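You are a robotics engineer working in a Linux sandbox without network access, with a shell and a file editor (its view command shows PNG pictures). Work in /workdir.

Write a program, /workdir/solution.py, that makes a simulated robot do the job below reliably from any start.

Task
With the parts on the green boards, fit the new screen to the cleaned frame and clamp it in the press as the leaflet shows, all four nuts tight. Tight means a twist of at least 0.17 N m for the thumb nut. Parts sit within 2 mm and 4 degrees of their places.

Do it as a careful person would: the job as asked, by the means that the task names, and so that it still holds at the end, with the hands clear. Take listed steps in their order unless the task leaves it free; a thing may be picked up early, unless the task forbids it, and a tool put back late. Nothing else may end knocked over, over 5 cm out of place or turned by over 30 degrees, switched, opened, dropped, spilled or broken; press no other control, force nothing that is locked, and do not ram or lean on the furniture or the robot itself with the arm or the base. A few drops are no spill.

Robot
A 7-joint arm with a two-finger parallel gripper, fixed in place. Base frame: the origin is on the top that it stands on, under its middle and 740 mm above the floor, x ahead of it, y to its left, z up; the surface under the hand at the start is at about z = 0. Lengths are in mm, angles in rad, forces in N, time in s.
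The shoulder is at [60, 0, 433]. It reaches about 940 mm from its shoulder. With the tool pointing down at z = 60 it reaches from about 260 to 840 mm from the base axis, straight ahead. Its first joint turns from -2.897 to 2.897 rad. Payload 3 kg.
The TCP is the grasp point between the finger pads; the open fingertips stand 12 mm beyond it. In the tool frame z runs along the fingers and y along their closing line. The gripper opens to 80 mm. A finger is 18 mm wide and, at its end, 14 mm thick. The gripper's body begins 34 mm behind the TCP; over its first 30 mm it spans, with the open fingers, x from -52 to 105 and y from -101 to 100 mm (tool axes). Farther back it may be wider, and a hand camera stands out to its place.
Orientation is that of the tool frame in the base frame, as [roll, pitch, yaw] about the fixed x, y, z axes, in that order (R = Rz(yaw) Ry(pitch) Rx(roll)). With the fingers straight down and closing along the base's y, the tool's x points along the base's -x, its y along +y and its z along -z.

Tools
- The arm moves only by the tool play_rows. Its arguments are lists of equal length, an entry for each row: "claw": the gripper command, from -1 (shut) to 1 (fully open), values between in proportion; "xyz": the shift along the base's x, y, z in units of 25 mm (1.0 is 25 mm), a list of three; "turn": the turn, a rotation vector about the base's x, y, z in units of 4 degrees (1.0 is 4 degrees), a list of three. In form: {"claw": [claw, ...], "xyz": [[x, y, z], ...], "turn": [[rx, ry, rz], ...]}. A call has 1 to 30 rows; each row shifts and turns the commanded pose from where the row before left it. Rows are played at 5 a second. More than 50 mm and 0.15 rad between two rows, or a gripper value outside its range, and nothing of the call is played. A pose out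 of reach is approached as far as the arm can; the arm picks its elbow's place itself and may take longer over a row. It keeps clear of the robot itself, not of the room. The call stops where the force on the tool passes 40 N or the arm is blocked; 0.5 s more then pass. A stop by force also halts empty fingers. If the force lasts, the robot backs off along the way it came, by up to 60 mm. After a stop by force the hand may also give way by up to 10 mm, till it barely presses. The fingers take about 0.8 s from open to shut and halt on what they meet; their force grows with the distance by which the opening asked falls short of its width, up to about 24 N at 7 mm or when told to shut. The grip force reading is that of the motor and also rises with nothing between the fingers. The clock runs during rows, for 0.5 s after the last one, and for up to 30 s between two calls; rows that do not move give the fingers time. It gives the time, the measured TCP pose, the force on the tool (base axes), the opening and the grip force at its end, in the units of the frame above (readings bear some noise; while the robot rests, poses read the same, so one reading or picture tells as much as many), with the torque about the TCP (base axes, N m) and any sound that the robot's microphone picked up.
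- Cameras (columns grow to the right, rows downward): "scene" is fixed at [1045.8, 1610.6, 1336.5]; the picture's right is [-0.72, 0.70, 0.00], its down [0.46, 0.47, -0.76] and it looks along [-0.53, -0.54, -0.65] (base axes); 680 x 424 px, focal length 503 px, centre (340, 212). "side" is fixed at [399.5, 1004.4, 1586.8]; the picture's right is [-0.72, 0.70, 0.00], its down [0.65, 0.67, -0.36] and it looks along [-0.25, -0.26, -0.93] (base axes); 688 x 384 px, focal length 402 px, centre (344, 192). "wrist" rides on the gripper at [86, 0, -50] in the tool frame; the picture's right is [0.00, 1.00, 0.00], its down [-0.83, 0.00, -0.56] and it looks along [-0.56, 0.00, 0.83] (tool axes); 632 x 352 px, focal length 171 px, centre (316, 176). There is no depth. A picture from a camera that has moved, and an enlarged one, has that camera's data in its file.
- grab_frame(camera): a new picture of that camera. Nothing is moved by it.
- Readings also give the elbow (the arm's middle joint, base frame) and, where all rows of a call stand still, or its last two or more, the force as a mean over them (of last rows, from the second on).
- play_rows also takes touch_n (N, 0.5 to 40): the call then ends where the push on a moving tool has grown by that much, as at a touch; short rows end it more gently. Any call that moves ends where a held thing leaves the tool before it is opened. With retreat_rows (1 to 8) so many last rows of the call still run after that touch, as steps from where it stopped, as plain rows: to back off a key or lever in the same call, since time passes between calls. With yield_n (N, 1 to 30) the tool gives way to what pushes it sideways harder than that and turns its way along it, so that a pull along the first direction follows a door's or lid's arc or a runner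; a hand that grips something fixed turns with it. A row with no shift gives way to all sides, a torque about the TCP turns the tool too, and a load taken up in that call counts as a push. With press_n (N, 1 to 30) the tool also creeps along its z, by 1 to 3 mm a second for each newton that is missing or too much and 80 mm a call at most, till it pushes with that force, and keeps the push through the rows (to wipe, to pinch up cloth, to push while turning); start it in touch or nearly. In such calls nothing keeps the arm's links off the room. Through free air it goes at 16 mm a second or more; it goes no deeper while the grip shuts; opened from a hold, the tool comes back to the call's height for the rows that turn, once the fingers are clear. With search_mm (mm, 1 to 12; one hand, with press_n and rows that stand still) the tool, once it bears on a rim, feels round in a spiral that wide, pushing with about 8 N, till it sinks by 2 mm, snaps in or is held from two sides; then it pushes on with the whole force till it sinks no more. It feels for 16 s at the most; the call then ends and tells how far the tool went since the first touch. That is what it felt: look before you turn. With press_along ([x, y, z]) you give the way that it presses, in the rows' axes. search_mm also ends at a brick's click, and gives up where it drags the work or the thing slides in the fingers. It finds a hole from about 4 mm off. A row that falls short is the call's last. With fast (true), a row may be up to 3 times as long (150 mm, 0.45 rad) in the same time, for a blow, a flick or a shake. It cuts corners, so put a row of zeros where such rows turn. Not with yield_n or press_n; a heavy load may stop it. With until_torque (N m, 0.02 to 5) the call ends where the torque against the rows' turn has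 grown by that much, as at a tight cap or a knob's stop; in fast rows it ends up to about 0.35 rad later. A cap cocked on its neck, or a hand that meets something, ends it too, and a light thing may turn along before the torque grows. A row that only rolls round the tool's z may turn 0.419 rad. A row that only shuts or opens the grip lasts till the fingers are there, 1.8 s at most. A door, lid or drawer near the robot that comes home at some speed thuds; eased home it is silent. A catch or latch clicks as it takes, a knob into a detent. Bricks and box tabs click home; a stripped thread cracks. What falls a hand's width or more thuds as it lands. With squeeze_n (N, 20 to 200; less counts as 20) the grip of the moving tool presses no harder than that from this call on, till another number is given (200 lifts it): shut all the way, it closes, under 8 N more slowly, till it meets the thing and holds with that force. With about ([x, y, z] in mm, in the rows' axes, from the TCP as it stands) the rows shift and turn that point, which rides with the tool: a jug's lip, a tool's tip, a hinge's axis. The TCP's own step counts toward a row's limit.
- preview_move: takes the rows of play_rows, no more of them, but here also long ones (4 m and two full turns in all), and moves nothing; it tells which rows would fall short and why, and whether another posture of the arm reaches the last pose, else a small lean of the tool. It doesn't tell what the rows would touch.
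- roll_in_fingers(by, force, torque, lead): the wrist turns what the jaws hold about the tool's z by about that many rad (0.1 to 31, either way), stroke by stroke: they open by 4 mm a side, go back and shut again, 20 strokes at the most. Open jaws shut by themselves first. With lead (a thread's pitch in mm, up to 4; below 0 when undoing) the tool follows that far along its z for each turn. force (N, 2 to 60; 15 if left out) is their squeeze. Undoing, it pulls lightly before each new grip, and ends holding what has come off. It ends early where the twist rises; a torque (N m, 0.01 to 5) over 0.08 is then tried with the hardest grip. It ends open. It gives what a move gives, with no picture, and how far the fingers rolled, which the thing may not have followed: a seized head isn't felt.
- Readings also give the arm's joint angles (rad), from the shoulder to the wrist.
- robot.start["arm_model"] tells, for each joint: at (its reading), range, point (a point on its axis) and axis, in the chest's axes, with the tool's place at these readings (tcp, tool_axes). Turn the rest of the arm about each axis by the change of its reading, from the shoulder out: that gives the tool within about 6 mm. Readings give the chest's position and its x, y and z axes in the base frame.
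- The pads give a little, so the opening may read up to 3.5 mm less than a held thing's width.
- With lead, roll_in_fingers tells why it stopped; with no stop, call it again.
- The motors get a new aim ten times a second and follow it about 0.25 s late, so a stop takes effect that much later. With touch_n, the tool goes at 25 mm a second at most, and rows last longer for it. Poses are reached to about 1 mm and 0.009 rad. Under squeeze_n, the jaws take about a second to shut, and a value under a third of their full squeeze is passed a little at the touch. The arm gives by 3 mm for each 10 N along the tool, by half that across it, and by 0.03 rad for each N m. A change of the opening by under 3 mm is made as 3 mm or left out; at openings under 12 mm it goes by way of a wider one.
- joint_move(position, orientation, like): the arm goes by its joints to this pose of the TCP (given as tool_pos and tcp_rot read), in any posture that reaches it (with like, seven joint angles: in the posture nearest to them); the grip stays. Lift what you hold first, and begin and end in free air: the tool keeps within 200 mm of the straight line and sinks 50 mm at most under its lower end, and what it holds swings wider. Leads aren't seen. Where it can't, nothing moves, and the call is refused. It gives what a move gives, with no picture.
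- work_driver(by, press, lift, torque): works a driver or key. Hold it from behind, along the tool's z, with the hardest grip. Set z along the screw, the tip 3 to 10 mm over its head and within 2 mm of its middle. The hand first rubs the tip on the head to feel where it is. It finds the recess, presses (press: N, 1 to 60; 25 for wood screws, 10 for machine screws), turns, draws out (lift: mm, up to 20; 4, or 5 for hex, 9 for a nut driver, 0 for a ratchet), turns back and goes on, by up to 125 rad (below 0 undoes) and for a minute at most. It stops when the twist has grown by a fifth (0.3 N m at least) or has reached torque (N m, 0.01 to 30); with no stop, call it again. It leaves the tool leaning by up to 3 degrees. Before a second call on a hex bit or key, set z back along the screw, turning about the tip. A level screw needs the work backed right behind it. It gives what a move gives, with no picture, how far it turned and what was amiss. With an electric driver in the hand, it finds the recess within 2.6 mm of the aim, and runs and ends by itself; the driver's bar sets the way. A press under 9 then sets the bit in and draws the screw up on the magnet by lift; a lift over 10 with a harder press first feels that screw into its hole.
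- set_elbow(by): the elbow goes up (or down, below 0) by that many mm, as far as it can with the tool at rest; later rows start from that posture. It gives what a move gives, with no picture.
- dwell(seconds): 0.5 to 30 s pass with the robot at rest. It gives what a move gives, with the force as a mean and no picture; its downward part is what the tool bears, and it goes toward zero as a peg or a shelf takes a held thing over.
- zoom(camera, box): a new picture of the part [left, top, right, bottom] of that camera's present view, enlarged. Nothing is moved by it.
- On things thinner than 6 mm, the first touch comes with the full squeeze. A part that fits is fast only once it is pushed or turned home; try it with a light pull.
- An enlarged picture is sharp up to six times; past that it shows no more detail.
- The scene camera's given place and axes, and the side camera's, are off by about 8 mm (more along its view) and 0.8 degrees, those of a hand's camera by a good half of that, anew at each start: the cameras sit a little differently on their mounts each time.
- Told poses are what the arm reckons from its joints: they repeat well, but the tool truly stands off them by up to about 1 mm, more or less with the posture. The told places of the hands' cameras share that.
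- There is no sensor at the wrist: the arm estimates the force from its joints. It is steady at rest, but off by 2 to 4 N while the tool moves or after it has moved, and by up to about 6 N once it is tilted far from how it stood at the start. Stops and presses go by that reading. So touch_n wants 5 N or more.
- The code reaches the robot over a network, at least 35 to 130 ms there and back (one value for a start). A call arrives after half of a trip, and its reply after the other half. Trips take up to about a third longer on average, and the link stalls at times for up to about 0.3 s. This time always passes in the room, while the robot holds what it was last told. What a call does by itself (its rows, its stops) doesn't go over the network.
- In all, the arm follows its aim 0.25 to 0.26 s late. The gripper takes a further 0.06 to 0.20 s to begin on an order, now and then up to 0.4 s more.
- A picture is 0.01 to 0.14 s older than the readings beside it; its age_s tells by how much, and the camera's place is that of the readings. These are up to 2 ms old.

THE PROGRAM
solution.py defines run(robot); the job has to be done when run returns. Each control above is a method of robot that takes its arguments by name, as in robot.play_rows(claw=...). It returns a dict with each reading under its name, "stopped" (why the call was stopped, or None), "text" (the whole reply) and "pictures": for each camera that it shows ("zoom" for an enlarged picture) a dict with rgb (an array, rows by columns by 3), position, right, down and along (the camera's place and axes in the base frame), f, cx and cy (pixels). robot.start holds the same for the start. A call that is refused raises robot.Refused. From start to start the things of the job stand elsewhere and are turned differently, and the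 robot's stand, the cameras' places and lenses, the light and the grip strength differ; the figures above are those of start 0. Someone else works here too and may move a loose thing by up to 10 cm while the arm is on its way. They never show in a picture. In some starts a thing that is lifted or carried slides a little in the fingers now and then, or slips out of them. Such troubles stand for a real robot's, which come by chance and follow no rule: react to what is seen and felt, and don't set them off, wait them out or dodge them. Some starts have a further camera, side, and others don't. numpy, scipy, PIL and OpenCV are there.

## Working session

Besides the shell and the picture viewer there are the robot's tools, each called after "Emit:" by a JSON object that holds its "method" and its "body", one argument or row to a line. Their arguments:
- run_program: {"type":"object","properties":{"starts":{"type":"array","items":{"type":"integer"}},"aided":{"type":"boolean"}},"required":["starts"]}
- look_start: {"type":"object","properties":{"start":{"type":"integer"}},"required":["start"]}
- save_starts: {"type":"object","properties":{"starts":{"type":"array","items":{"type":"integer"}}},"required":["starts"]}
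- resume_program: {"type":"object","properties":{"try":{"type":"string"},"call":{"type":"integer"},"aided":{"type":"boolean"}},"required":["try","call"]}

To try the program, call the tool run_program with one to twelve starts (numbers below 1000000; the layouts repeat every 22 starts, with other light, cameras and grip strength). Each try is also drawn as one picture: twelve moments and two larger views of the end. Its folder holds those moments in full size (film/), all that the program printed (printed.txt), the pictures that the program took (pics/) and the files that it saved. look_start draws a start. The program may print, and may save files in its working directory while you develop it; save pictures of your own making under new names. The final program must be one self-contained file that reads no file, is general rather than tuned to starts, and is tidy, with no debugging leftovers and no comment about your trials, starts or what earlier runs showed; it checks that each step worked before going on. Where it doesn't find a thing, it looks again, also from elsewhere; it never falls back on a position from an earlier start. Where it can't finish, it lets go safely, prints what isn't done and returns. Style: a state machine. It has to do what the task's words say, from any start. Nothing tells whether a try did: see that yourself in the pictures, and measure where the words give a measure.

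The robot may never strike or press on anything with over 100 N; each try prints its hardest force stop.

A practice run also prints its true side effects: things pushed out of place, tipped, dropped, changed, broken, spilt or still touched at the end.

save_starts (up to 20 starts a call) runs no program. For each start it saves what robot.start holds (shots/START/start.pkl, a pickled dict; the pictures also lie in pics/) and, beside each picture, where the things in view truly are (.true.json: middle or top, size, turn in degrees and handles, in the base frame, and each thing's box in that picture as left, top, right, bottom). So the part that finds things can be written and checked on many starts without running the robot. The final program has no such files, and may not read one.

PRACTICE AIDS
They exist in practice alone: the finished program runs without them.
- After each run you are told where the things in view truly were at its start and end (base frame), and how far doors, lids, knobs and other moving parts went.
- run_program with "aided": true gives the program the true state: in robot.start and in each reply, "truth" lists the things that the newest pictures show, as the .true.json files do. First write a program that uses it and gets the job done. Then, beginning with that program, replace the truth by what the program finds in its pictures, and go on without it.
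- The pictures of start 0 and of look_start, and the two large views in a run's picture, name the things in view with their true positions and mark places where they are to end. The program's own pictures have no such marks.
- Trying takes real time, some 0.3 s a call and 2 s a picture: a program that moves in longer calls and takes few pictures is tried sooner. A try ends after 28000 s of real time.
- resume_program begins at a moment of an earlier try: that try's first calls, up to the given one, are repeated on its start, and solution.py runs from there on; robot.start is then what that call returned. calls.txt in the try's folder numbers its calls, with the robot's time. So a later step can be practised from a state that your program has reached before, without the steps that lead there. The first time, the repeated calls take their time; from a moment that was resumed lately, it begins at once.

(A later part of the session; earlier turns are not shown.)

```bash
cd /workdir && ls -la . src && cat src/a_geometry.py src/b_models.py src/c_things.py
```

```text
.:
total 287356
drwxr-xr-x  9 agent agent      4096 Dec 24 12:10 .
drwxr-xr-x 22 root  root       4096 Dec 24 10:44 ..
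drwxr-xr-x  2 agent agent      4096 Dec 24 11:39 __pycache__
-rwxr-xr-x  1 agent agent       208 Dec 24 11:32 build.sh
-rw-r--r--  1 agent agent 293931234 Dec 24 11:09 cal2.pkl
-rw-r--r--  1 agent agent      2919 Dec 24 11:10 cal3.pkl
-rw-r--r--  1 agent agent      2387 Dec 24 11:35 dev.py
-rw-r--r--  1 agent agent      2096 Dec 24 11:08 dev_cal.py
-rw-r--r--  1 agent agent      1332 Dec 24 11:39 devtail.py
-rw-r--r--  1 agent agent      1104 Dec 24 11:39 exp.py
-rw-r--r--  1 agent agent      1562 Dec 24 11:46 frw.pkl
-rw-r--r--  1 agent agent       864 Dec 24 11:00 grid.py
-rw-r--r--  1 agent agent      4008 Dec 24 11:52 meas.py
-rw-r--r--  1 agent agent       830 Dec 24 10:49 mont.py
-rw-r--r--  1 agent agent      1893 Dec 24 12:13 o1.txt
-rw-r--r--  1 agent agent      1520 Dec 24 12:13 o2.txt
-rw-r--r--  1 agent agent       844 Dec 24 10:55 ortho.py
drwxr-xr-x  2 agent agent      4096 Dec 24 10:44 pics
-rw-r--r--  1 agent agent      2090 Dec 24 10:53 pre.py
drwxr-xr-x 41 agent agent      4096 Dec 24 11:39 runs
drwxr-xr-x 22 agent agent      4096 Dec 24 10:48 shots
-rw-r--r--  1 agent agent     47733 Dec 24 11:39 solution.py
drwxr-xr-x  2 agent agent      4096 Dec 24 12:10 src
drwxr-xr-x  3 agent agent      4096 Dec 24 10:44 start0
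-rw-r--r--  1 agent agent      2914 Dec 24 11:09 t1.py
-rw-r--r--  1 agent agent       358 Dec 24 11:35 t10.py
-rw-r--r--  1 agent agent       852 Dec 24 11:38 t11.py
-rw-r--r--  1 agent agent      1139 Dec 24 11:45 t12.py
-rw-r--r--  1 agent agent       534 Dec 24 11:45 t13.py
-rw-r--r--  1 agent agent      1101 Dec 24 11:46 t14.py
-rw-r--r--  1 agent agent      1205 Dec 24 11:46 t15.py
-rw-r--r--  1 agent agent      2012 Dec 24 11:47 t16.py
-rw-r--r--  1 agent agent       844 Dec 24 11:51 t17.py
-rw-r--r--  1 agent agent       556 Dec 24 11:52 t18.py
-rw-r--r--  1 agent agent      1592 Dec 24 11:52 t19.py
-rw-r--r--  1 agent agent      1810 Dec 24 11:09 t2.py
-rw-r--r--  1 agent agent       811 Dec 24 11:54 t20.py
-rw-r--r--  1 agent agent      2951 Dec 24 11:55 t21.py
-rw-r--r--  1 agent agent      1313 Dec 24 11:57 t22.py
-rw-r--r--  1 agent agent      2437 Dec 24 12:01 t23.py
-rw-r--r--  1 agent agent      1991 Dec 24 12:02 t24.py
-rw-r--r--  1 agent agent       810 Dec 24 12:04 t25.py
-rw-r--r--  1 agent agent       563 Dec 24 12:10 t26.py
-rw-r--r--  1 agent agent      1212 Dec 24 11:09 t3.py
-rw-r--r--  1 agent agent       832 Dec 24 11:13 t4.py
-rw-r--r--  1 agent agent      1302 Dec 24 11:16 t5.py
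-rw-r--r--  1 agent agent       501 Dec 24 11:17 t6.py
-rw-r--r--  1 agent agent       421 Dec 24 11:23 t7.py
-rw-r--r--  1 agent agent      1852 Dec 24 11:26 t8.py
-rw-r--r--  1 agent agent      1387 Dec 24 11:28 t9.py
-rw-r--r--  1 agent agent     58931 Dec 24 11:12 truth_all.pkl
-rw-r--r--  1 agent agent      1158 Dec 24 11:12 truthtab.py
drwxr-xr-x  2 agent agent      4096 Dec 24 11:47 v

src:
total 80
drwxr-xr-x 2 agent agent 4096 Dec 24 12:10 .
drwxr-xr-x 9 agent agent 4096 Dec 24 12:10 ..
-rw-r--r-- 1 agent agent 2534 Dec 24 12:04 a_geometry.py
-rw-r--r-- 1 agent agent 7194 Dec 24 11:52 b_models.py
-rw-r--r-- 1 agent agent 7542 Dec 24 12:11 c_things.py
-rw-r--r-- 1 agent agent 5713 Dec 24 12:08 d_vision.py
-rw-r--r-- 1 agent agent 7304 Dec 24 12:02 e_fitting.py
-rw-r--r-- 1 agent agent 6648 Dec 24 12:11 f_recognition.py
-rw-r--r-- 1 agent agent 4517 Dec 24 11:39 g_hand.py
-rw-r--r-- 1 agent agent 8110 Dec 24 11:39 h_arm.py
-rw-r--r-- 1 agent agent 2811 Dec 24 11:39 i_bench.py
-rw-r--r-- 1 agent agent 7334 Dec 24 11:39 j_scout.py
import copy
import itertools

import cv2
import numpy as np
from scipy.sparse import coo_matrix
from scipy.sparse.csgraph import connected_components
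from scipy.spatial import ConvexHull, cKDTree
from scipy.spatial.transform import Rotation

# ----------------------------------------------------------------------------------------------
# Geometry. Poses are 4 x 4 matrices, lengths are in mm.
# ----------------------------------------------------------------------------------------------

X, Y, Z = np.eye(3)


def unit(v):
    v = np.asarray(v, float)
    return v / np.maximum(np.linalg.norm(v, axis=-1, keepdims=True), 1e-12)


def pose(position=(0, 0, 0), axes=np.eye(3)):
    result = np.eye(4)
    result[:3, :3], result[:3, 3] = axes, position
    return result


def shift(x=0.0, y=0.0, z=0.0):
    return pose((x, y, z))


def turn(axis, degrees):
    return pose(axes=Rotation.from_rotvec(unit(axis) * np.radians(degrees)).as_matrix())


def nudge(step):
    """The pose made of a shift step[:3] and a rotation vector step[3:]."""
    return pose(step[:3], Rotation.from_rotvec(step[3:]).as_matrix())


def inverse(p):
    return pose(-p[:3, :3].T @ p[:3, 3], p[:3, :3].T)


def place(p, points):
    return np.asarray(points, float) @ p[:3, :3].T + p[:3, 3]


def difference(goal, now):
    """The shift and the rotation vector, in base axes, that take one pose to another."""
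    rotation = Rotation.from_matrix(goal[:3, :3] @ now[:3, :3].T).as_rotvec()
    return np.r_[goal[:3, 3] - now[:3, 3], rotation]


def moved(p, step):
    """A pose shifted and turned about its own origin by a step in base axes."""
    return pose(p[:3, 3] + step[:3], Rotation.from_rotvec(step[3:]).as_matrix() @ p[:3, :3])


def angle(a, b):
    return np.degrees(np.arccos(np.clip(unit(a) @ unit(b), -1, 1)))


def heading(v):
    return np.degrees(np.arctan2(v[1], v[0]))


def wrap(degrees, period=360):
    return (degrees + period / 2) % period - period / 2


def upright(p):
    """A pose turned about its origin, by the shortest way, until its z points up."""
    axis = np.cross(p[:3, 2], Z) if p[2, 2] > -0.999 else p[:3, 1]
    return moved(p, np.r_[0, 0, 0, unit(axis) * np.radians(tilt(p))])


def tilt(p):
    return angle(p[:3, 2], Z)


def tool_down(yaw, pitch=0.0):
    """Fingers down and the camera looking along yaw; pitch lifts the camera's side."""
    return turn(Z, yaw) @ turn(Y, 180 + pitch)


def grid(xs, ys, z=0.0):
    gx, gy = np.meshgrid(xs, ys)
    return np.dstack([gx, gy, np.full(gx.shape, float(z))])


# ----------------------------------------------------------------------------------------------
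# Models. A thing is told by samples of its edges, samples of its skin, and boxes that hide.
# ----------------------------------------------------------------------------------------------

POINT, TANGENT, FACE_A, FACE_B, OUTWARD = (slice(i, i + 3) for i in range(0, 15, 3))
ROUNDED, CONTRAST = 15, 16
NORMAL, COLOUR = slice(3, 6), 6


class Model:
    def __init__(self, edges=(), skin=(), boxes=()):
        self.edges = np.reshape(edges, (-1, 17)).astype(float)
        self.skin = np.reshape(skin, (-1, 7)).astype(float)
        self.boxes = list(boxes)

    def __add__(self, other):
        return Model(np.vstack([self.edges, other.edges]), np.vstack([self.skin, other.skin]),
                     self.boxes + other.boxes)

    def at(self, p):
        result = Model(self.edges, self.skin, [(p @ middle, half) for middle, half in self.boxes])
        for rows, directions in ((result.edges, (TANGENT, FACE_A, FACE_B, OUTWARD)), (result.skin, (NORMAL,))):
            rows[:, POINT] = place(p, rows[:, POINT])
            for part in directions:
                rows[:, part] = rows[:, part] @ p[:3, :3].T
        return result

    def seen_from(self, eye, boxes=()):
        """The edges and the skin that face an eye and that no box hides."""
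        sight = eye - self.edges[:, POINT]
        a, b = ((sight * self.edges[:, face]).sum(1) > 0 for face in (FACE_A, FACE_B))
        edges = self.edges[np.where(self.edges[:, ROUNDED] > 0, a != b, a | b)]
        facing = (unit(eye - self.skin[:, POINT]) * self.skin[:, NORMAL]).sum(1) > 0.25
        skin = self.skin[facing & (self.skin[:, COLOUR] >= 0)]
        return [rows[~hidden(rows[:, POINT], eye, self.boxes + list(boxes))] for rows in (edges, skin)]


def box(low, high):
    low, high = np.minimum(low, high), np.maximum(low, high)
    return pose((low + high) / 2), (high - low) / 2


def hidden(points, eye, boxes):
    result = np.zeros(len(points), bool)
    for middle, half in boxes:
        start = place(inverse(middle), points)
        way = place(inverse(middle), eye) - start + 1e-9
        near, far = (-half - start) / way, (half - start) / way
        enters, leaves = np.minimum(near, far).max(1), np.maximum(near, far).min(1)
        result |= (enters < leaves) & (leaves > 0) & (enters < 1)
    return result


def distance_to(points, boxes):
    """How far points are from the nearest box; below zero inside one."""
    result = np.full(len(points), np.inf)
    for middle, half in boxes:
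        beyond = abs(place(inverse(middle), points)) - half
        gap = np.linalg.norm(np.maximum(beyond, 0), axis=1) + np.minimum(beyond.max(1), 0)
        result = np.minimum(result, gap)
    return result


def rectangle(length, width, radius=0.0, centre=(0, 0)):
    """A counter-clockwise outline."""
    points = []
    for quarter, (sx, sy) in enumerate(((1, 1), (-1, 1), (-1, -1), (1, -1))):
        arc = np.radians(90 * quarter + (np.linspace(0, 90, 7) if radius else np.zeros(1)))
        corner = np.array([sx * (length / 2 - radius), sy * (width / 2 - radius)])
        points.append(corner + radius * np.c_[np.cos(arc), np.sin(arc)])
    return np.vstack(points) + centre


def circle(diameter, centre=(0, 0)):
    arc = np.radians(np.arange(0, 360, 7.5))
    return diameter / 2 * np.c_[np.cos(arc), np.sin(arc)] + centre


def edge_model(points, tangents, face_a, face_b, outward, rounded=0, contrast=0):
    rows = np.empty((len(points), 17))
    rows[:, POINT], rows[:, TANGENT], rows[:, OUTWARD] = points, tangents, outward
    rows[:, FACE_A], rows[:, FACE_B] = face_a, face_b
    rows[:, ROUNDED], rows[:, CONTRAST] = rounded, contrast
    return Model(edges=rows)


def skin_model(points, normals, colour):
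    rows = np.empty((len(points), 7))
    rows[:, POINT], rows[:, NORMAL], rows[:, COLOUR] = points, normals, colour
    return Model(skin=rows)


def along(outline, z, step, closed=True):
    """Evenly spaced points of an outline, with their tangents and outward normals."""
    outline = np.asarray(outline, float)
    sides = (np.roll(outline, -1, 0) - outline)[:None if closed else -1]
    ends = np.cumsum(np.linalg.norm(sides, axis=1))
    count = max(int(round(ends[-1] / step)), 12 if closed else 2)
    at = (np.arange(count) + 0.5) * ends[-1] / count
    index = np.searchsorted(ends, at)
    tangents = np.c_[unit(sides)[index], np.zeros(count)]
    flat = outline[index] + sides[index] - tangents[:, :2] * (ends[index] - at)[:, None]
    return np.c_[flat, np.full(count, z)], tangents, np.cross(tangents, Z)


def mark(outline, z, step, contrast=0, facing=Z, closed=True):
    """An outline drawn on a face; contrast is 1 where it is brighter inside, -1 where darker."""
    points, tangents, outward = along(outline, z, step, closed)
    return edge_model(points, tangents, facing, facing, outward, 0, contrast)


def patch(outline, z, step, colour=-1, facing=Z, holes=()):
    """The skin of a level face."""
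    def inside(shape, point):
        return cv2.pointPolygonTest(np.float32(shape), tuple(point[:2]), False) > 0

    low, high = np.min(outline, 0), np.max(outline, 0)
    counts = np.maximum(np.round((high - low) / step), 2)
    points = grid(*(a + (np.arange(n) + 0.5) * (b - a) / n for a, b, n in zip(low, high, counts)), z)
    points = [p for p in points.reshape(-1, 3) if inside(outline, p) and not any(inside(h, p) for h in holes)]
    return skin_model(np.reshape(points, (-1, 3)), facing, colour)


def wall(outline, bottom, top, step, colour=-1):
    """The skin of upright sides."""
    count = max(int(round((top - bottom) / step)), 1)
    rings = (along(outline, bottom + (i + 0.5) * (top - bottom) / count, step) for i in range(count))
    return sum((skin_model(points, outward, colour) for points, _, outward in rings), Model())


def prism(outline, bottom, top, step, contrast=0):
    """The edges of an upright convex prism. Edges of rounded sides show only in outline."""
    model = Model()
    for z, facing in ((top, Z), (bottom, -Z)):
        points, tangents, outward = along(outline, z, step)
        model += edge_model(points, tangents, facing, outward, outward + facing, 0, contrast)
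    after = np.cross(np.c_[unit(np.roll(outline, -1, 0) - outline), np.zeros(len(outline))], Z)
    before = np.roll(after, 1, 0)
    rounded = (after * before).sum(1) > 0.8
    count = int((top - bottom) / step)
    for i in range(count):
        points = np.c_[outline, np.full(len(outline), bottom + (i + 0.5) * (top - bottom) / count)]
        model += edge_model(points, Z, before, after, before + after, rounded, contrast)
    return model


def solid(outline, bottom, top, step, colour=-1, contrast=0, holes=()):
    """The edges and the skin of an upright convex prism."""
    faces = patch(outline, top, step, colour, Z, holes) + patch(outline, bottom, step, colour, -Z, holes)
    return prism(outline, bottom, top, step, contrast) + wall(outline, bottom, top, step, colour) + faces


def core(x, y, bottom, top):
    """A box inside a solid, which hides what is behind it."""
    return Model(boxes=[box((-x, -y, bottom), (x, y, top))])


# ----------------------------------------------------------------------------------------------
# The things of the job. The press's frame lies on its top, with x along the arrow; a part's
# frame lies in its middle, with the axes that it has in the press.
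# ----------------------------------------------------------------------------------------------

DARK, NOT_DARK, PALE, YELLOW, ORANGE, RED, GREEN, BLUE = range(8)


def corners(x, y):
    return [(x, y), (-x, y), (-x, -y), (x, -y)]


STUDS, STUD_HEIGHT = corners(52.2, 41.1), 33.0
PRESS_OUTLINE = rectangle(184.8, 108.6, 6)
READER_POCKET, EARPIECE_POCKET, SELFIE_POCKET = (-43.9, 0), (57.9, -16), (57.9, 0)
FRAME_FLOOR, FRAME_RIM = 2.7, 3.9


def press_model():
    arrow = np.array([(0, -3), (8, -3), (8, -7.5), (18.5, 0), (8, 7.5), (8, 3), (0, 3)]) + (12.95, 44.2)
    model = mark(PRESS_OUTLINE, -1.06, 5, -1) + mark(arrow, 0, 2, 1) + patch(arrow, 0, 2, YELLOW)
    model += patch(rectangle(170, 70), 0, 12, DARK)
    for hole, stud in zip(corners(76.85, 15.05), STUDS):
        model += mark(circle(5.1, hole), 0, 2, -1) + mark(circle(4.1, stud), STUD_HEIGHT, 2)
    return model


def stop_model():
    model = solid(rectangle(16, 50, 2), -1.1, 8.5, 2, YELLOW) + core(7.2, 24.2, -0.8, 8.2)
    for y in (-15.05, 15.05):
        model += solid(circle(4.7, (0, y)), -7.6, -1.5, 1.2, PALE)
    return model


def frame_model():
    bay = [(-53.6, -23.15), (28.05, -23.15), (28.05, 23.15), (-53.6, 23.15),
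           (-53.6, 9.3), (-34.85, 9.3), (-34.85, -9.3), (-53.6, -9.3)]
    dark = [np.array(bay), rectangle(17.45, 47.4, 1.5, (40.8, 0)), rectangle(8.7, 11.5, 2, (57.7, 17.4))]
    pockets = [rectangle(11.4, 12.4, 0, READER_POCKET), rectangle(7.4, 13.4, 0, EARPIECE_POCKET),
               rectangle(9.4, 9.4, 0, SELFIE_POCKET)]
    sheet = rectangle(120.6, 52.4, 2.5, (2.7, 0))
    model = solid(rectangle(136, 60, 8.2), -4, FRAME_RIM, 4) + mark(rectangle(133.4, 57.4, 6.8), FRAME_RIM, 5, -1)
    model += mark(sheet, FRAME_FLOOR, 3, 1) + patch(sheet, FRAME_FLOOR, 4, PALE, holes=dark + pockets)
    model += patch(dark[0], FRAME_FLOOR, 9, DARK)
    return sum((mark(outline, FRAME_FLOOR, 2.5, -1) for outline in dark + pockets), model)


def lens_model(length, width, lens, height, colour):
    model = solid(rectangle(length, width, 0.3), -1.8, 2, 1, colour, holes=[circle(lens + 0.5)])
    model += patch(circle(lens - 2), height, 1, DARK) + patch(circle(lens - 2), -1.8, 1, NOT_DARK, -Z)
    return model + mark(circle(lens), height, 0.7, -1)


def earpiece_model():
    grille = rectangle(5.2, 11.2)
    model = solid(rectangle(6.9, 12.9, 0.3), -1.9, 1.9, 1, DARK, -1, [grille])
    return model + mark(grille, 1.9, 1, 1) + patch(grille, 1.9, 1.5, PALE) + patch(grille, -1.9, 1, DARK, -Z)


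def screen_model():
    outline, tab = rectangle(133, 57, 6.6), rectangle(9.35, 12.6, 2, (59.8, -17.6))
    model = mark(outline, 1, 3, -1) + patch(outline, 1, 9, DARK, holes=[tab]) + patch(outline, 1, 4)
    return model + wall(outline, -1, 1, 2) + mark(tab, 1, 1.5) + patch(tab, 1, 2, RED)


def sleeve_model():
    model = solid(circle(13.9), -8, 8, 1.5, PALE, holes=[circle(8.3)])
    for side in (1, -1):
        model += mark(circle(8.3), 8 * side, 1.5, -1, side * Z) + mark(circle(6.55), 7.25 * side, 1, -1, side * Z)
    return model


def plate_model():
    model = solid(rectangle(137.8, 103.8, 6), -15, -7, 4) + solid(circle(21.8), -7, 15.2, 2.5, DARK, -1)
    return sum((mark(circle(7.1, stud), -7, 2) for stud in STUDS), model + core(7, 7, -7, 15))


def nut_model():
    bore = [circle(7.5)]
    model = solid(circle(24.2), -3.5, 7.5, 2, YELLOW, holes=bore) + solid(circle(14), -7.5, -3.5, 2, YELLOW, holes=bore)
    model += mark(bore[0], 7.5, 1.2, -1) + mark(bore[0], -7.5, 1.2, -1, -Z)
    return model + core(8.3, 8.3, -3.2, 7.2) + core(8.3, 8.3, -3.2, 7.2).at(turn(Z, 45))


def board(length, width, z, gap):
    """The green board around a part that lies in its own place."""
    return skin_model(along(rectangle(length + 2 * gap, width + 2 * gap, gap), z, gap / 3)[0], Z, GREEN)


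def leans(axes, angles):
    return [turn(axis, degrees) for axis in axes for degrees in angles]


def rolls(axis, angles, z):
    return [shift(z=z) @ turn(axis, degrees) @ shift(z=-z) for degrees in angles]


class Part:
    """A kind of part.

    folds: into how many like pieces a full turn about its z falls (0: it is round).
    sign: the colour, or the heights above the bench, by which it is first noticed.
    leans: how it may lie if it isn't upright. twins: other poses in which it looks much the same.
    widths: how wide it is for a hand that looks along its x, and along its y (None: not to be held so).
    bites: how far below its top the fingertips may be, the best first. offsets: the same sideways.
    entry: how far above its seat it first meets something.
    """

    def __init__(self, name, model, folds, sign, leans, widths, bites, entry, offsets=(0,), twins=(), home=None):
        self.name, self.model, self.folds, self.sign, self.leans = name, model, folds, sign, leans
        self.widths, self.bites, self.entry, self.offsets, self.twins = widths, bites, entry, offsets, twins
        self.home = home
        self.points = np.vstack([model.edges[:, POINT], model.skin[:, POINT]])
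        self.low, self.high = self.points.min(0), self.points.max(0)
        self.radius = np.linalg.norm(self.points, axis=1).max()
        self.large = self.radius > 50

    def upright_turns(self, step):
        return [turn(Z, yaw) for yaw in (np.arange(0, 360 / self.folds, step) if self.folds else [0])]

    def leaning_turns(self, step):
        return [turn(Z, yaw) @ lean for lean in self.leans for yaw in np.arange(0, 360, step)]

    def like_turns(self):
        return [turn(Z, yaw) for yaw in np.arange(0, 360, 360 / (self.folds or 24))]

    def box(self, where):
        middle, half = box(self.low, self.high)
        return where @ middle, half


PRESS = press_model()
SLANTS, TUMBLES = leans((X, Y), (8, -8)), leans((X, Y), (25, 50, 90)) + [turn(X, 180)]
STOP = Part("end stop", stop_model(), 2, YELLOW, leans([Y], (35, 65, 90, 180)) + leans([X], (15, 90)),
            (50, 16), (7, 8.5, 5), 7, (0, 4, -4), rolls(Y, (90, 180, 270), 3.7))
FRAME = Part("frame", frame_model(), 1, (5, 30), SLANTS,
             (60, None), (4.5, 3.5), 10, (0, 10, -10, 20, -20, 32, -32), [turn(Z, 180)])
READER = Part("fingerprint reader", lens_model(10.9, 11.9, 5.9, 2.1, ORANGE), 2, ORANGE, TUMBLES,
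              (12, 11), (2.2,), 4, (0, 3, -3), [turn(Z, 90), turn(X, 180)])
EARPIECE = Part("earpiece", earpiece_model(), 2, (-1, 30), TUMBLES,
                (13, 7), (2.0,), 4, (0, 3, -3), [turn(X, 180)], board(7, 13, -2, 5))
SELFIE = Part("selfie camera", lens_model(8.7, 8.7, 6.5, 2.45, PALE), 4, (-1, 30), TUMBLES,
              (9, 9), (2.6,), 4, (0, 3, -3), [turn(X, 180)], board(9, 9, -2, 5))
SCREEN = Part("screen", screen_model(), 1, (1, 30), SLANTS,
              (57, None), (1.5,), 1.2, (0, 10, -10, 20, -20, 32, -32), [turn(Z, 180)])
PAD = Part("pad", solid(rectangle(126, 52, 6), -2.4, 3.2, 4, RED), 2, RED, SLANTS,
           (52, None), (4.5,), 0, (0, 12, -12, 24, -24))
SLEEVE = Part("sleeve", sleeve_model(), 0, (9, 32), leans([Y], (25, 50, 70, 90)),
              (14, 14), (9, 6, 12), 33, (0, 4, -4))
PLATE = Part("plate", plate_model(), 2, (26, 62), SLANTS, (22, 22), (16, 12), 17)
NUT = Part("thumb nut", nut_model(), 0, YELLOW, leans([Y], (20, 43, 65, 90, 135, 180)),
           (24.5, 24.5), (9, 6), 9, (0,), rolls(Y, [180], 2))
```

```bash
cd /workdir && cat src/d_vision.py src/e_fitting.py src/f_recognition.py
```

```text
# ----------------------------------------------------------------------------------------------
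# Pictures: projection, colours, heights from several views, and the fitting of models.
# ----------------------------------------------------------------------------------------------

class View:
    """A picture with the pose of the camera, and of the tool that carried it."""

    def __init__(self, picture, camera, tool=None, white=(1.0, 1.0, 1.0)):
        self.rgb = picture["rgb"].astype("f4") / np.float32(white)
        self.size = np.array(self.rgb.shape[1::-1])
        self.f = picture["f"]
        self.centre = np.array([picture["cx"], picture["cy"]]) - 0.5
        self.camera, self.tool = camera, tool
        self.cache = {}

    @property
    def eye(self):
        return self.camera[:3, 3]

    def within(self, frame):
        """The same picture, with its camera told in another frame."""
        other = copy.copy(self)
        other.camera = inverse(frame) @ self.camera
        return other

    def project(self, points):
        local = (points - self.eye) @ self.camera[:3, :3]
        return local[..., :2] / np.maximum(local[..., 2:], 1e-3) * self.f + self.centre

    def rays(self, pixels):
        flat = (pixels - self.centre) / self.f
        return np.concatenate([flat, np.ones_like(flat[..., :1])], -1) @ self.camera[:3, :3].T

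    def at_height(self, pixels, z):
        rays = self.rays(pixels)
        return self.eye + rays * ((z - self.eye[2]) / np.minimum(rays[..., 2], -1e-3))[..., None]

    def contains(self, pixels, margin=0):
        return ((pixels >= margin) & (pixels <= self.size - 1 - margin)).all(-1)

    def scale(self, point):
        """Pixels to a millimetre at a point."""
        return self.f / max((point - self.eye) @ self.camera[:3, 2], 1.0)

    def blurred(self, sigma):
        level = int(np.clip(np.round(2 * np.log2(sigma)), -1, 7))
        if level not in self.cache:
            self.cache[level] = cv2.GaussianBlur(self.rgb, (0, 0), 2 ** (level / 2))
        return self.cache[level]

    def sample(self, pixels, sigma=0.7):
        pixels = pixels.astype("f4")
        return cv2.remap(self.blurred(sigma), pixels[..., 0], pixels[..., 1], cv2.INTER_LINEAR,
                         borderMode=cv2.BORDER_REPLICATE)

    def homography(self, z):
        """From a level plane at height z to the picture."""
        lens = np.array([[self.f, 0, self.centre[0]], [0, self.f, self.centre[1]], [0, 0, 1]])
        return lens @ self.camera[:3, :3].T @ np.c_[X, Y, z * Z - self.eye]


def likeness(image, colour):
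    """How well, from 0 to 1, the pixels of a white-balanced picture pass for a colour."""
    def above(values, low, high):
        return np.clip((values - low) / (high - low), 0, 1)

    hue, saturation, value = np.moveaxis(cv2.cvtColor(np.float32(image), cv2.COLOR_RGB2HSV), -1, 0)
    if colour in (DARK, NOT_DARK):
        dark = above(value, 120, 80) * above(saturation * value, 40, 25)
        return dark if colour == DARK else 1 - dark
    if colour == PALE:
        return above(value, 55, 95) * above(saturation, 0.28, 0.18)
    middle, width = {YELLOW: (48, 11), ORANGE: (24, 7), RED: (0, 10), GREEN: (150, 18), BLUE: (210, 15)}[colour]
    vivid = above(saturation, 0.2, 0.3) if colour == GREEN else above(saturation, 0.28, 0.42)
    return above(abs(wrap(hue - middle)), width + 6, width) * vivid * above(value, 25, 45)


def white_of(picture):
    """The gains that turn the bench's white into a grey of 200."""
    pixels = picture["rgb"].reshape(-1, 3).astype(float)
    light = pixels.min(1)
    low, high = np.percentile(light, (85, 97))
    return np.median(pixels[(light >= low) & (light <= high)], 0) / 200


def relief(views, heights, shrink):
    """Points on the edges that the views agree on, found by sweeping a level plane."""
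    size = tuple(views[0].size // shrink)
    small = np.array([[1, 0, 0.5 - shrink / 2], [0, 1, 0.5 - shrink / 2], [0, 0, shrink]])
    details = []
    for view in views:
        image = np.log(cv2.resize(view.rgb, size, interpolation=cv2.INTER_AREA) + 20)
        details.append(cv2.GaussianBlur(image, (0, 0), 0.7) - cv2.GaussianBlur(image, (0, 0), 1.6))

    def window(image):
        return cv2.blur(cv2.transform(image, np.ones((1, 3), "f4")), (5, 5))

    points = []
    for view, detail in zip(views, details):
        energy = window(detail * detail)
        sharp = cv2.transform(detail * detail, np.ones((1, 3), "f4"))
        floor = max(4 * np.median(sharp), 1e-4)
        rows, columns = np.nonzero((sharp > floor) & (energy > floor))
        gaps = [np.linalg.norm(other.eye - view.eye) for other in views]
        others = np.argsort(gaps)[1:6]
        likeness = np.empty((len(heights), len(others), len(rows)), "f4")
        for i, z in enumerate(heights):
            back = np.linalg.inv(small @ view.homography(z))
            for j, k in enumerate(others):
                warped = cv2.warpPerspective(details[k], small @ views[k].homography(z) @ back, size,
                                             flags=cv2.INTER_LINEAR | cv2.WARP_INVERSE_MAP)
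                both = (energy + window(warped * warped))[rows, columns]
                likeness[i, j] = 2 * window(warped * detail)[rows, columns] / both
        score = np.sort(likeness, 1)[:, -2:].mean(1)
        best = score.argmax(0)
        apart = abs(np.arange(len(heights))[:, None] - best) > 3
        sure = (score.max(0) > 0.75) & (score.max(0) > np.where(apart, score, -1).max(0) + 0.15)
        sure &= best < len(heights) - 1
        pixels = (np.c_[columns, rows][sure] + 0.5) * shrink - 0.5
        points.append(view.at_height(pixels, heights[best[sure]]))
    return points


def shade(image):
    """The picture on a scale on which a shadow counts for less than a change of colour."""
    logs = np.log(image + 40)
    return logs + 1.5 * (logs - logs.mean(-1, keepdims=True))

def match_edges(view, edges, reach):
    """Looks across each edge sample, reach mm either way, for an edge in the picture.

    Gives the samples that are in the picture, the normals of the planes through the eye that
    hold the edges found, and how clear those edges are (0 to 1).
    """
    pixels = view.project(edges[:, POINT])
    inside = view.contains(pixels, 4)
    edges, pixels = edges[inside], pixels[inside]
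    points = edges[:, POINT]
    if not len(points):
        return points, points, np.zeros(0)
    tangent = unit(view.project(points + 0.01 * edges[:, TANGENT]) - pixels)
    normal = tangent[:, ::-1] * (1, -1)
    outward = view.project(points + 0.01 * edges[:, OUTWARD]) - pixels
    normal *= np.where((outward * normal).sum(1) < 0, -1, 1)[:, None]
    span = max(reach * view.scale(points.mean(0)), 1.5)
    step = max(span / 10, 0.5)
    offsets = step * np.arange(-round(span / step) - 2, round(span / step) + 3)
    line = pixels[:, None] + offsets[:, None] * normal[:, None]
    left, middle, right = (view.sample(line + 2 * k * step * tangent[:, None], 0.8 * step) for k in (-1, 0, 1))
    profile = (left + middle + right) / 3
    slope = profile[:, :-2] - profile[:, 2:]
    steepness = np.linalg.norm(slope, axis=2) * np.where(edges[:, CONTRAST, None] * slope.sum(2) < 0, -1, 1)
    peak = steepness[:, 1:-1] >= np.maximum(np.maximum(steepness[:, :-2], steepness[:, 2:]), 0)
    strength = peak * np.linalg.norm(shade(profile[:, 1:-3]) - shade(profile[:, 3:-1]), axis=2)
    rows, best = np.arange(len(points)), (np.sqrt(strength) * (1 - 0.6 * (offsets[2:-2] / span) ** 2)).argmax(1)
    before, top, after = (steepness[rows, best + i] for i in range(3))
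    found = offsets[best + 2] + step * np.clip(0.5 * (before - after) / np.minimum(before - 2 * top + after, -1e-6), -1, 1)
    noise = 0.03 + np.linalg.norm(shade(left[rows, best + 2]) - shade(right[rows, best + 2]), axis=1) / 2
    clarity = strength[rows, best] ** 2 / (strength[rows, best] ** 2 + noise ** 2)
    depth = -((pixels - view.centre) * normal).sum(1) - found
    return points, unit(np.c_[normal, depth / view.f]) @ view.camera[:3, :3].T, clarity


def edge_equations(view, model, reach, boxes=()):
    """The model's edge samples, their planes, their distances from those, and weights."""
    points, planes, clarity = match_edges(view, model.seen_from(view.eye, boxes)[0], reach)
    errors = ((points - view.eye) * planes).sum(1)
    tolerance = max(reach / 2, 0.8 / view.scale(points.mean(0))) if len(points) else 1.0
    return points, planes, errors, clarity / (1 + (errors / tolerance) ** 2) ** 2


def lever(points, planes, about):
    """How the distances from the planes change with a step of the points about a place."""
    return np.c_[planes, np.cross(points - about, planes)]


def fit(model, start, views, reaches, leeway=(30, 30, 30, 1, 1, 1), boxes=()):
    """Fits a model to pictures. Leeway is how far, in mm and rad, it is likely to be from start.

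    Gives the pose and the share of its edges that the pictures bear out.
    """
    where, spring = start, np.diag(1 / np.array(leeway, float) ** 2)
    for reach in reaches:
        matrix, pull, weights = np.zeros((6, 6)), np.zeros(6), []
        placed = model.at(where)
        for view in views:
            points, planes, errors, weight = edge_equations(view, placed, reach, boxes)
            change = lever(points, planes, where[:3, 3])
            matrix += change.T @ (change * weight[:, None]) / reach ** 2
            pull -= change.T @ (weight * errors) / reach ** 2
            weights.extend(weight)
        damping = np.diag([0.1, 0.1, 0.1, 10, 10, 10])
        where = moved(where, np.linalg.solve(matrix + spring + damping, pull + spring @ difference(start, where)))
    return where, np.sum(weights) / max(len(weights), 10)


def feature_maps(view, points, step, colours):
    """Edge directions and colours of a picture, at a level grid of points."""
    pixels = view.project(points)
    image = view.sample(pixels, 0.5 * step * view.scale(points.mean((0, 1))))
    slope = (cv2.Sobel(shade(image), -1, 1, 0) + 1j * cv2.Sobel(shade(image), -1, 0, 1)) / 8
    either, signed = (slope ** 2).mean(2), slope.mean(2)
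    either, signed = either / (abs(either) + 0.03 ** 2), signed / (abs(signed) + 0.03)
    maps = [either.real, either.imag, signed.real, signed.imag] + [likeness(image, c) for c in colours]
    inside = view.contains(pixels)
    return [cv2.GaussianBlur(np.float32(m * inside), (0, 0), 0.7) for m in maps]


def search(model, views, frame, turns, spans, step, count=4):
    """The best poses of a model, with their scores, among the given turns and all shifts of up
    to spans along the axes of a frame whose z points to the cameras' side."""
    colours = np.unique(model.skin[model.skin[:, COLOUR] >= 0, COLOUR])
    nx, ny, nz = (int(np.ceil(span / step)) for span in spans)
    rim = int(1.3 * np.linalg.norm(model.edges[:, POINT], axis=1).max() / step) + 2
    cells = [step * np.arange(-n - rim, n + rim + 1) for n in (nx, ny)]
    heights = step * np.arange(-nz, nz + 1)
    windows = []
    for view in views:
        maps = np.array([feature_maps(view, place(frame, grid(*cells, z)), step, colours) for z in heights])
        windows.append(np.lib.stride_tricks.sliding_window_view(maps, (2 * ny + 1, 2 * nx + 1), (2, 3)))
    results = []
    for turned in turns:
        placed, total = model.at(turned), 0
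        for view, window in zip(views, windows):
            eye = place(inverse(frame), view.eye)

            def flat(points):
                return (eye + (points - eye) * eye[2] / (eye[2] - points[:, 2:]))[:, :2] / step

            edges, skin = (rows[::len(rows) // 70 + 1] for rows in placed.seen_from(eye))
            spots = flat(edges[:, POINT])
            normal = unit(flat(edges[:, POINT] + 0.01 * edges[:, TANGENT]) - spots) @ (-1j, 1)
            normal *= np.sign((((flat(edges[:, POINT] + 0.01 * edges[:, OUTWARD]) - spots) @ (1, 1j)) / normal).real)
            signed = edges[:, CONTRAST] != 0
            wanted = np.where(signed, -edges[:, CONTRAST] * normal, normal ** 2) / max(len(edges), 1)
            channels = np.r_[2 * signed, 2 * signed + 1, 4 + np.searchsorted(colours, skin[:, COLOUR])]
            weights = np.r_[wanted.real, wanted.imag, np.full(len(skin), 0.5 / max(len(skin), 1))]
            columns, rows = np.clip(np.round(np.r_[spots, spots, flat(skin[:, POINT])]), -rim, rim).astype(int).T + rim
            total = total + np.einsum("s,hsyx->hyx", np.float32(weights), window[:, channels, rows, columns])
        k, j, i = np.unravel_index(total.argmax(), total.shape)
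        results.append((total.max() / len(views), frame @ shift((i - nx) * step, (j - ny) * step, heights[k]) @ turned))
    best = []
    for score, where in sorted(results, key=lambda result: -result[0]):
        apart = (difference(where, other) for _, other in best)
        if len(best) < count and all(np.linalg.norm(d[:3]) > 4 * step or np.linalg.norm(d[3:]) > 0.35 for d in apart):
            best.append((score, where))
    return best


# ----------------------------------------------------------------------------------------------
# Telling the parts: roughly in the pictures of a survey, closely in pictures from near by.
# ----------------------------------------------------------------------------------------------

FREE, LEVEL = (30, 30, 30, 1, 1, 1), (30, 30, 30, 0.002, 0.002, 1)


def colour_share(model, view, boxes=()):
    """How well the least fitting colour of a model's skin is borne out by a picture."""
    skin = model.seen_from(view.eye, boxes)[1]
    skin = skin[view.contains(view.project(skin[:, POINT]))]
    if not len(skin):
        return 0.0
    seen = view.sample(view.project(skin[:, POINT])[None])
    return min(likeness(seen, colour)[0, skin[:, COLOUR] == colour].mean() for colour in set(skin[:, COLOUR]))


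def credence(part, where, views, boxes=()):
    """How well pictures bear out a part at a pose. Each picture may be a little off."""
    total = 0.0
    for view in views:
        reach = max(0.3, 1.2 / view.scale(where[:3, 3]))
        near, share = fit(part.model, where, [view], reach * np.array([2, 1.5, 1]), (0.5,) * 3 + (0.01,) * 3, boxes)
        total += share * (1 + 2 * colour_share(part.model.at(near), view, boxes)) / 3
    return total / len(views)


def recognise(part, views, near):
    """The likeliest pose of a part near a point, and its credence."""
    step = np.clip(part.radius / 12, 0.6, 3.5)
    coarse, fine = step * np.array([2.5, 2, 1.5, 1.5, 1]), (min(step, 1.5), 1, 0.8, 0.6)
    spans, turning = (8 + 0.2 * part.radius,) * 2 + (8,), np.clip(np.degrees(2 * step / part.radius), 5, 12)

    def tried(start, first, then):
        where, _ = fit(part.model, fit(part.model, start, views, coarse, first)[0], views, fine, then)
        return credence(part, where, views) * (1.15 if then is LEVEL else 1 if where[2, 2] > -0.5 else 0.85), where

    standing = search(part.model, views, pose(near), part.upright_turns(turning), spans, step, 3)
    leaning = search(part.model, views, pose(near), part.leaning_turns(turning), spans, 1.3 * step, 5)
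    results = [tried(where, LEVEL, LEVEL) for _, where in standing]
    results += [tried(where, first, FREE) for _, where in standing[:1] + leaning for first in (LEVEL, FREE)]
    _, best = max(results, key=lambda result: result[0])
    results += [tried(best @ twin, LEVEL, LEVEL if tilt(best @ twin) < 0.5 else FREE) for twin in part.twins]
    score, best = max(results, key=lambda result: result[0])
    return best @ turn(X, 180) if part is SLEEVE and best[2, 2] < 0 else best, score


class Survey:
    """Pictures of a stretch of the bench from above, and hunches of where parts are in them.

    It is astray if it is made for a part that has left its place and may lie anyhow.
    """

    CELL = 2.0

    def __init__(self, views, astray=False):
        self.views, self.astray = views, astray
        self.clouds = relief(views, np.arange(-6, 64, 2.0), 2)
        eyes = np.array([view.eye for view in views])
        low, high = eyes.min(0) - 0.6 * eyes[:, 2].max(), eyes.max(0) + 0.6 * eyes[:, 2].max()
        self.cells = grid(np.arange(low[0], high[0], self.CELL), np.arange(low[1], high[1], self.CELL), 10)
        self.ranked = {}

    def colour_map(self, colour):
        total, count = 0.0, 0.5
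        for view in self.views:
            pixels = view.project(self.cells)
            total += likeness(view.sample(pixels), colour) * view.contains(pixels)
            count += view.contains(pixels)
        return np.float32(total / count)

    def height_map(self, low, high):
        points = np.vstack(self.clouds)
        index = np.round((points[(points[:, 2] > low) & (points[:, 2] < high)] - self.cells[0, 0]) / self.CELL)
        index = index[((index[:, :2] >= 0) & (index[:, :2] < self.cells.shape[1::-1])).all(1)].astype(int)
        result = np.zeros(self.cells.shape[:2], "f4")
        result[index[:, 1], index[:, 0]] = 1
        return result

    def spots(self, part, at_home):
        """Places that show the sign of a part."""
        if at_home:
            signs = -self.colour_map(GREEN)
        elif isinstance(part.sign, tuple):
            signs = self.height_map(*part.sign)
        else:
            signs = self.colour_map(part.sign)
        size, spacing = (12, 12) if part is PLATE else (min(*part.high[:2], 25), min(1.2 * part.radius, 50))
        signs = cv2.GaussianBlur(signs, (0, 0), 0.7 * size / self.CELL)
        if size < 20:
            signs -= (1 if at_home else 0.7) * cv2.GaussianBlur(signs, (0, 0), 2 * size / self.CELL)
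        for _ in range(30 if part.radius > 20 else 150):
            _, strength, _, (column, row) = cv2.minMaxLoc(signs)
            if strength < 0.05:
                return
            cv2.circle(signs, (column, row), int(spacing / self.CELL), 0, -1)
            yield self.cells[row, column]

    def rate(self, part, spot, at_home):
        """How well a part fits near a spot, and its pose there."""
        views = [view for view in self.views if view.contains(view.project(spot), 5)]
        views = sorted(views, key=lambda view: np.linalg.norm(view.eye - spot))[:3]
        if not views:
            return 0.0, pose(spot)
        step = np.clip(part.radius / 12, 0.7 / views[0].scale(spot), 4)
        span = 12 if part is PLATE else np.clip(0.55 * part.radius, 6, 40)
        turns = part.upright_turns(np.clip(np.degrees(1.5 * step / part.radius), 5, 20))
        if not part.large and not at_home:
            turns += [turn(Z, yaw) @ turn(Y, 90) for yaw in range(0, 360, 15 if part is STOP else 30)]
        model, level, rise = (part.model + part.home, 15, 2) if at_home else (part.model, part.high[2] + 9, 9)
        score, where = search(model, views, shift(*spot[:2], level), turns, (span, span, rise), step, 1)[0]
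        if at_home:
            score *= 1.5 * np.mean([colour_share(part.home.at(where), view) for view in views])
        return score * (1 + np.mean([colour_share(part.model.at(where), view) for view in views])) / 2, where

    def hunches(self, part):
        """The scores and poses that are worth a closer look, the best first."""
        if part not in self.ranked:
            at_home = part.home is not None and not self.astray
            self.ranked[part] = kept = []
            for score, where in sorted((self.rate(part, spot, at_home) for spot in self.spots(part, at_home)),
                                       key=lambda rated: -rated[0]):
                if all(np.linalg.norm((where - other)[:2, 3]) > 0.7 * part.radius for _, other in kept):
                    kept.append((score, where))
        return self.ranked[part]
```

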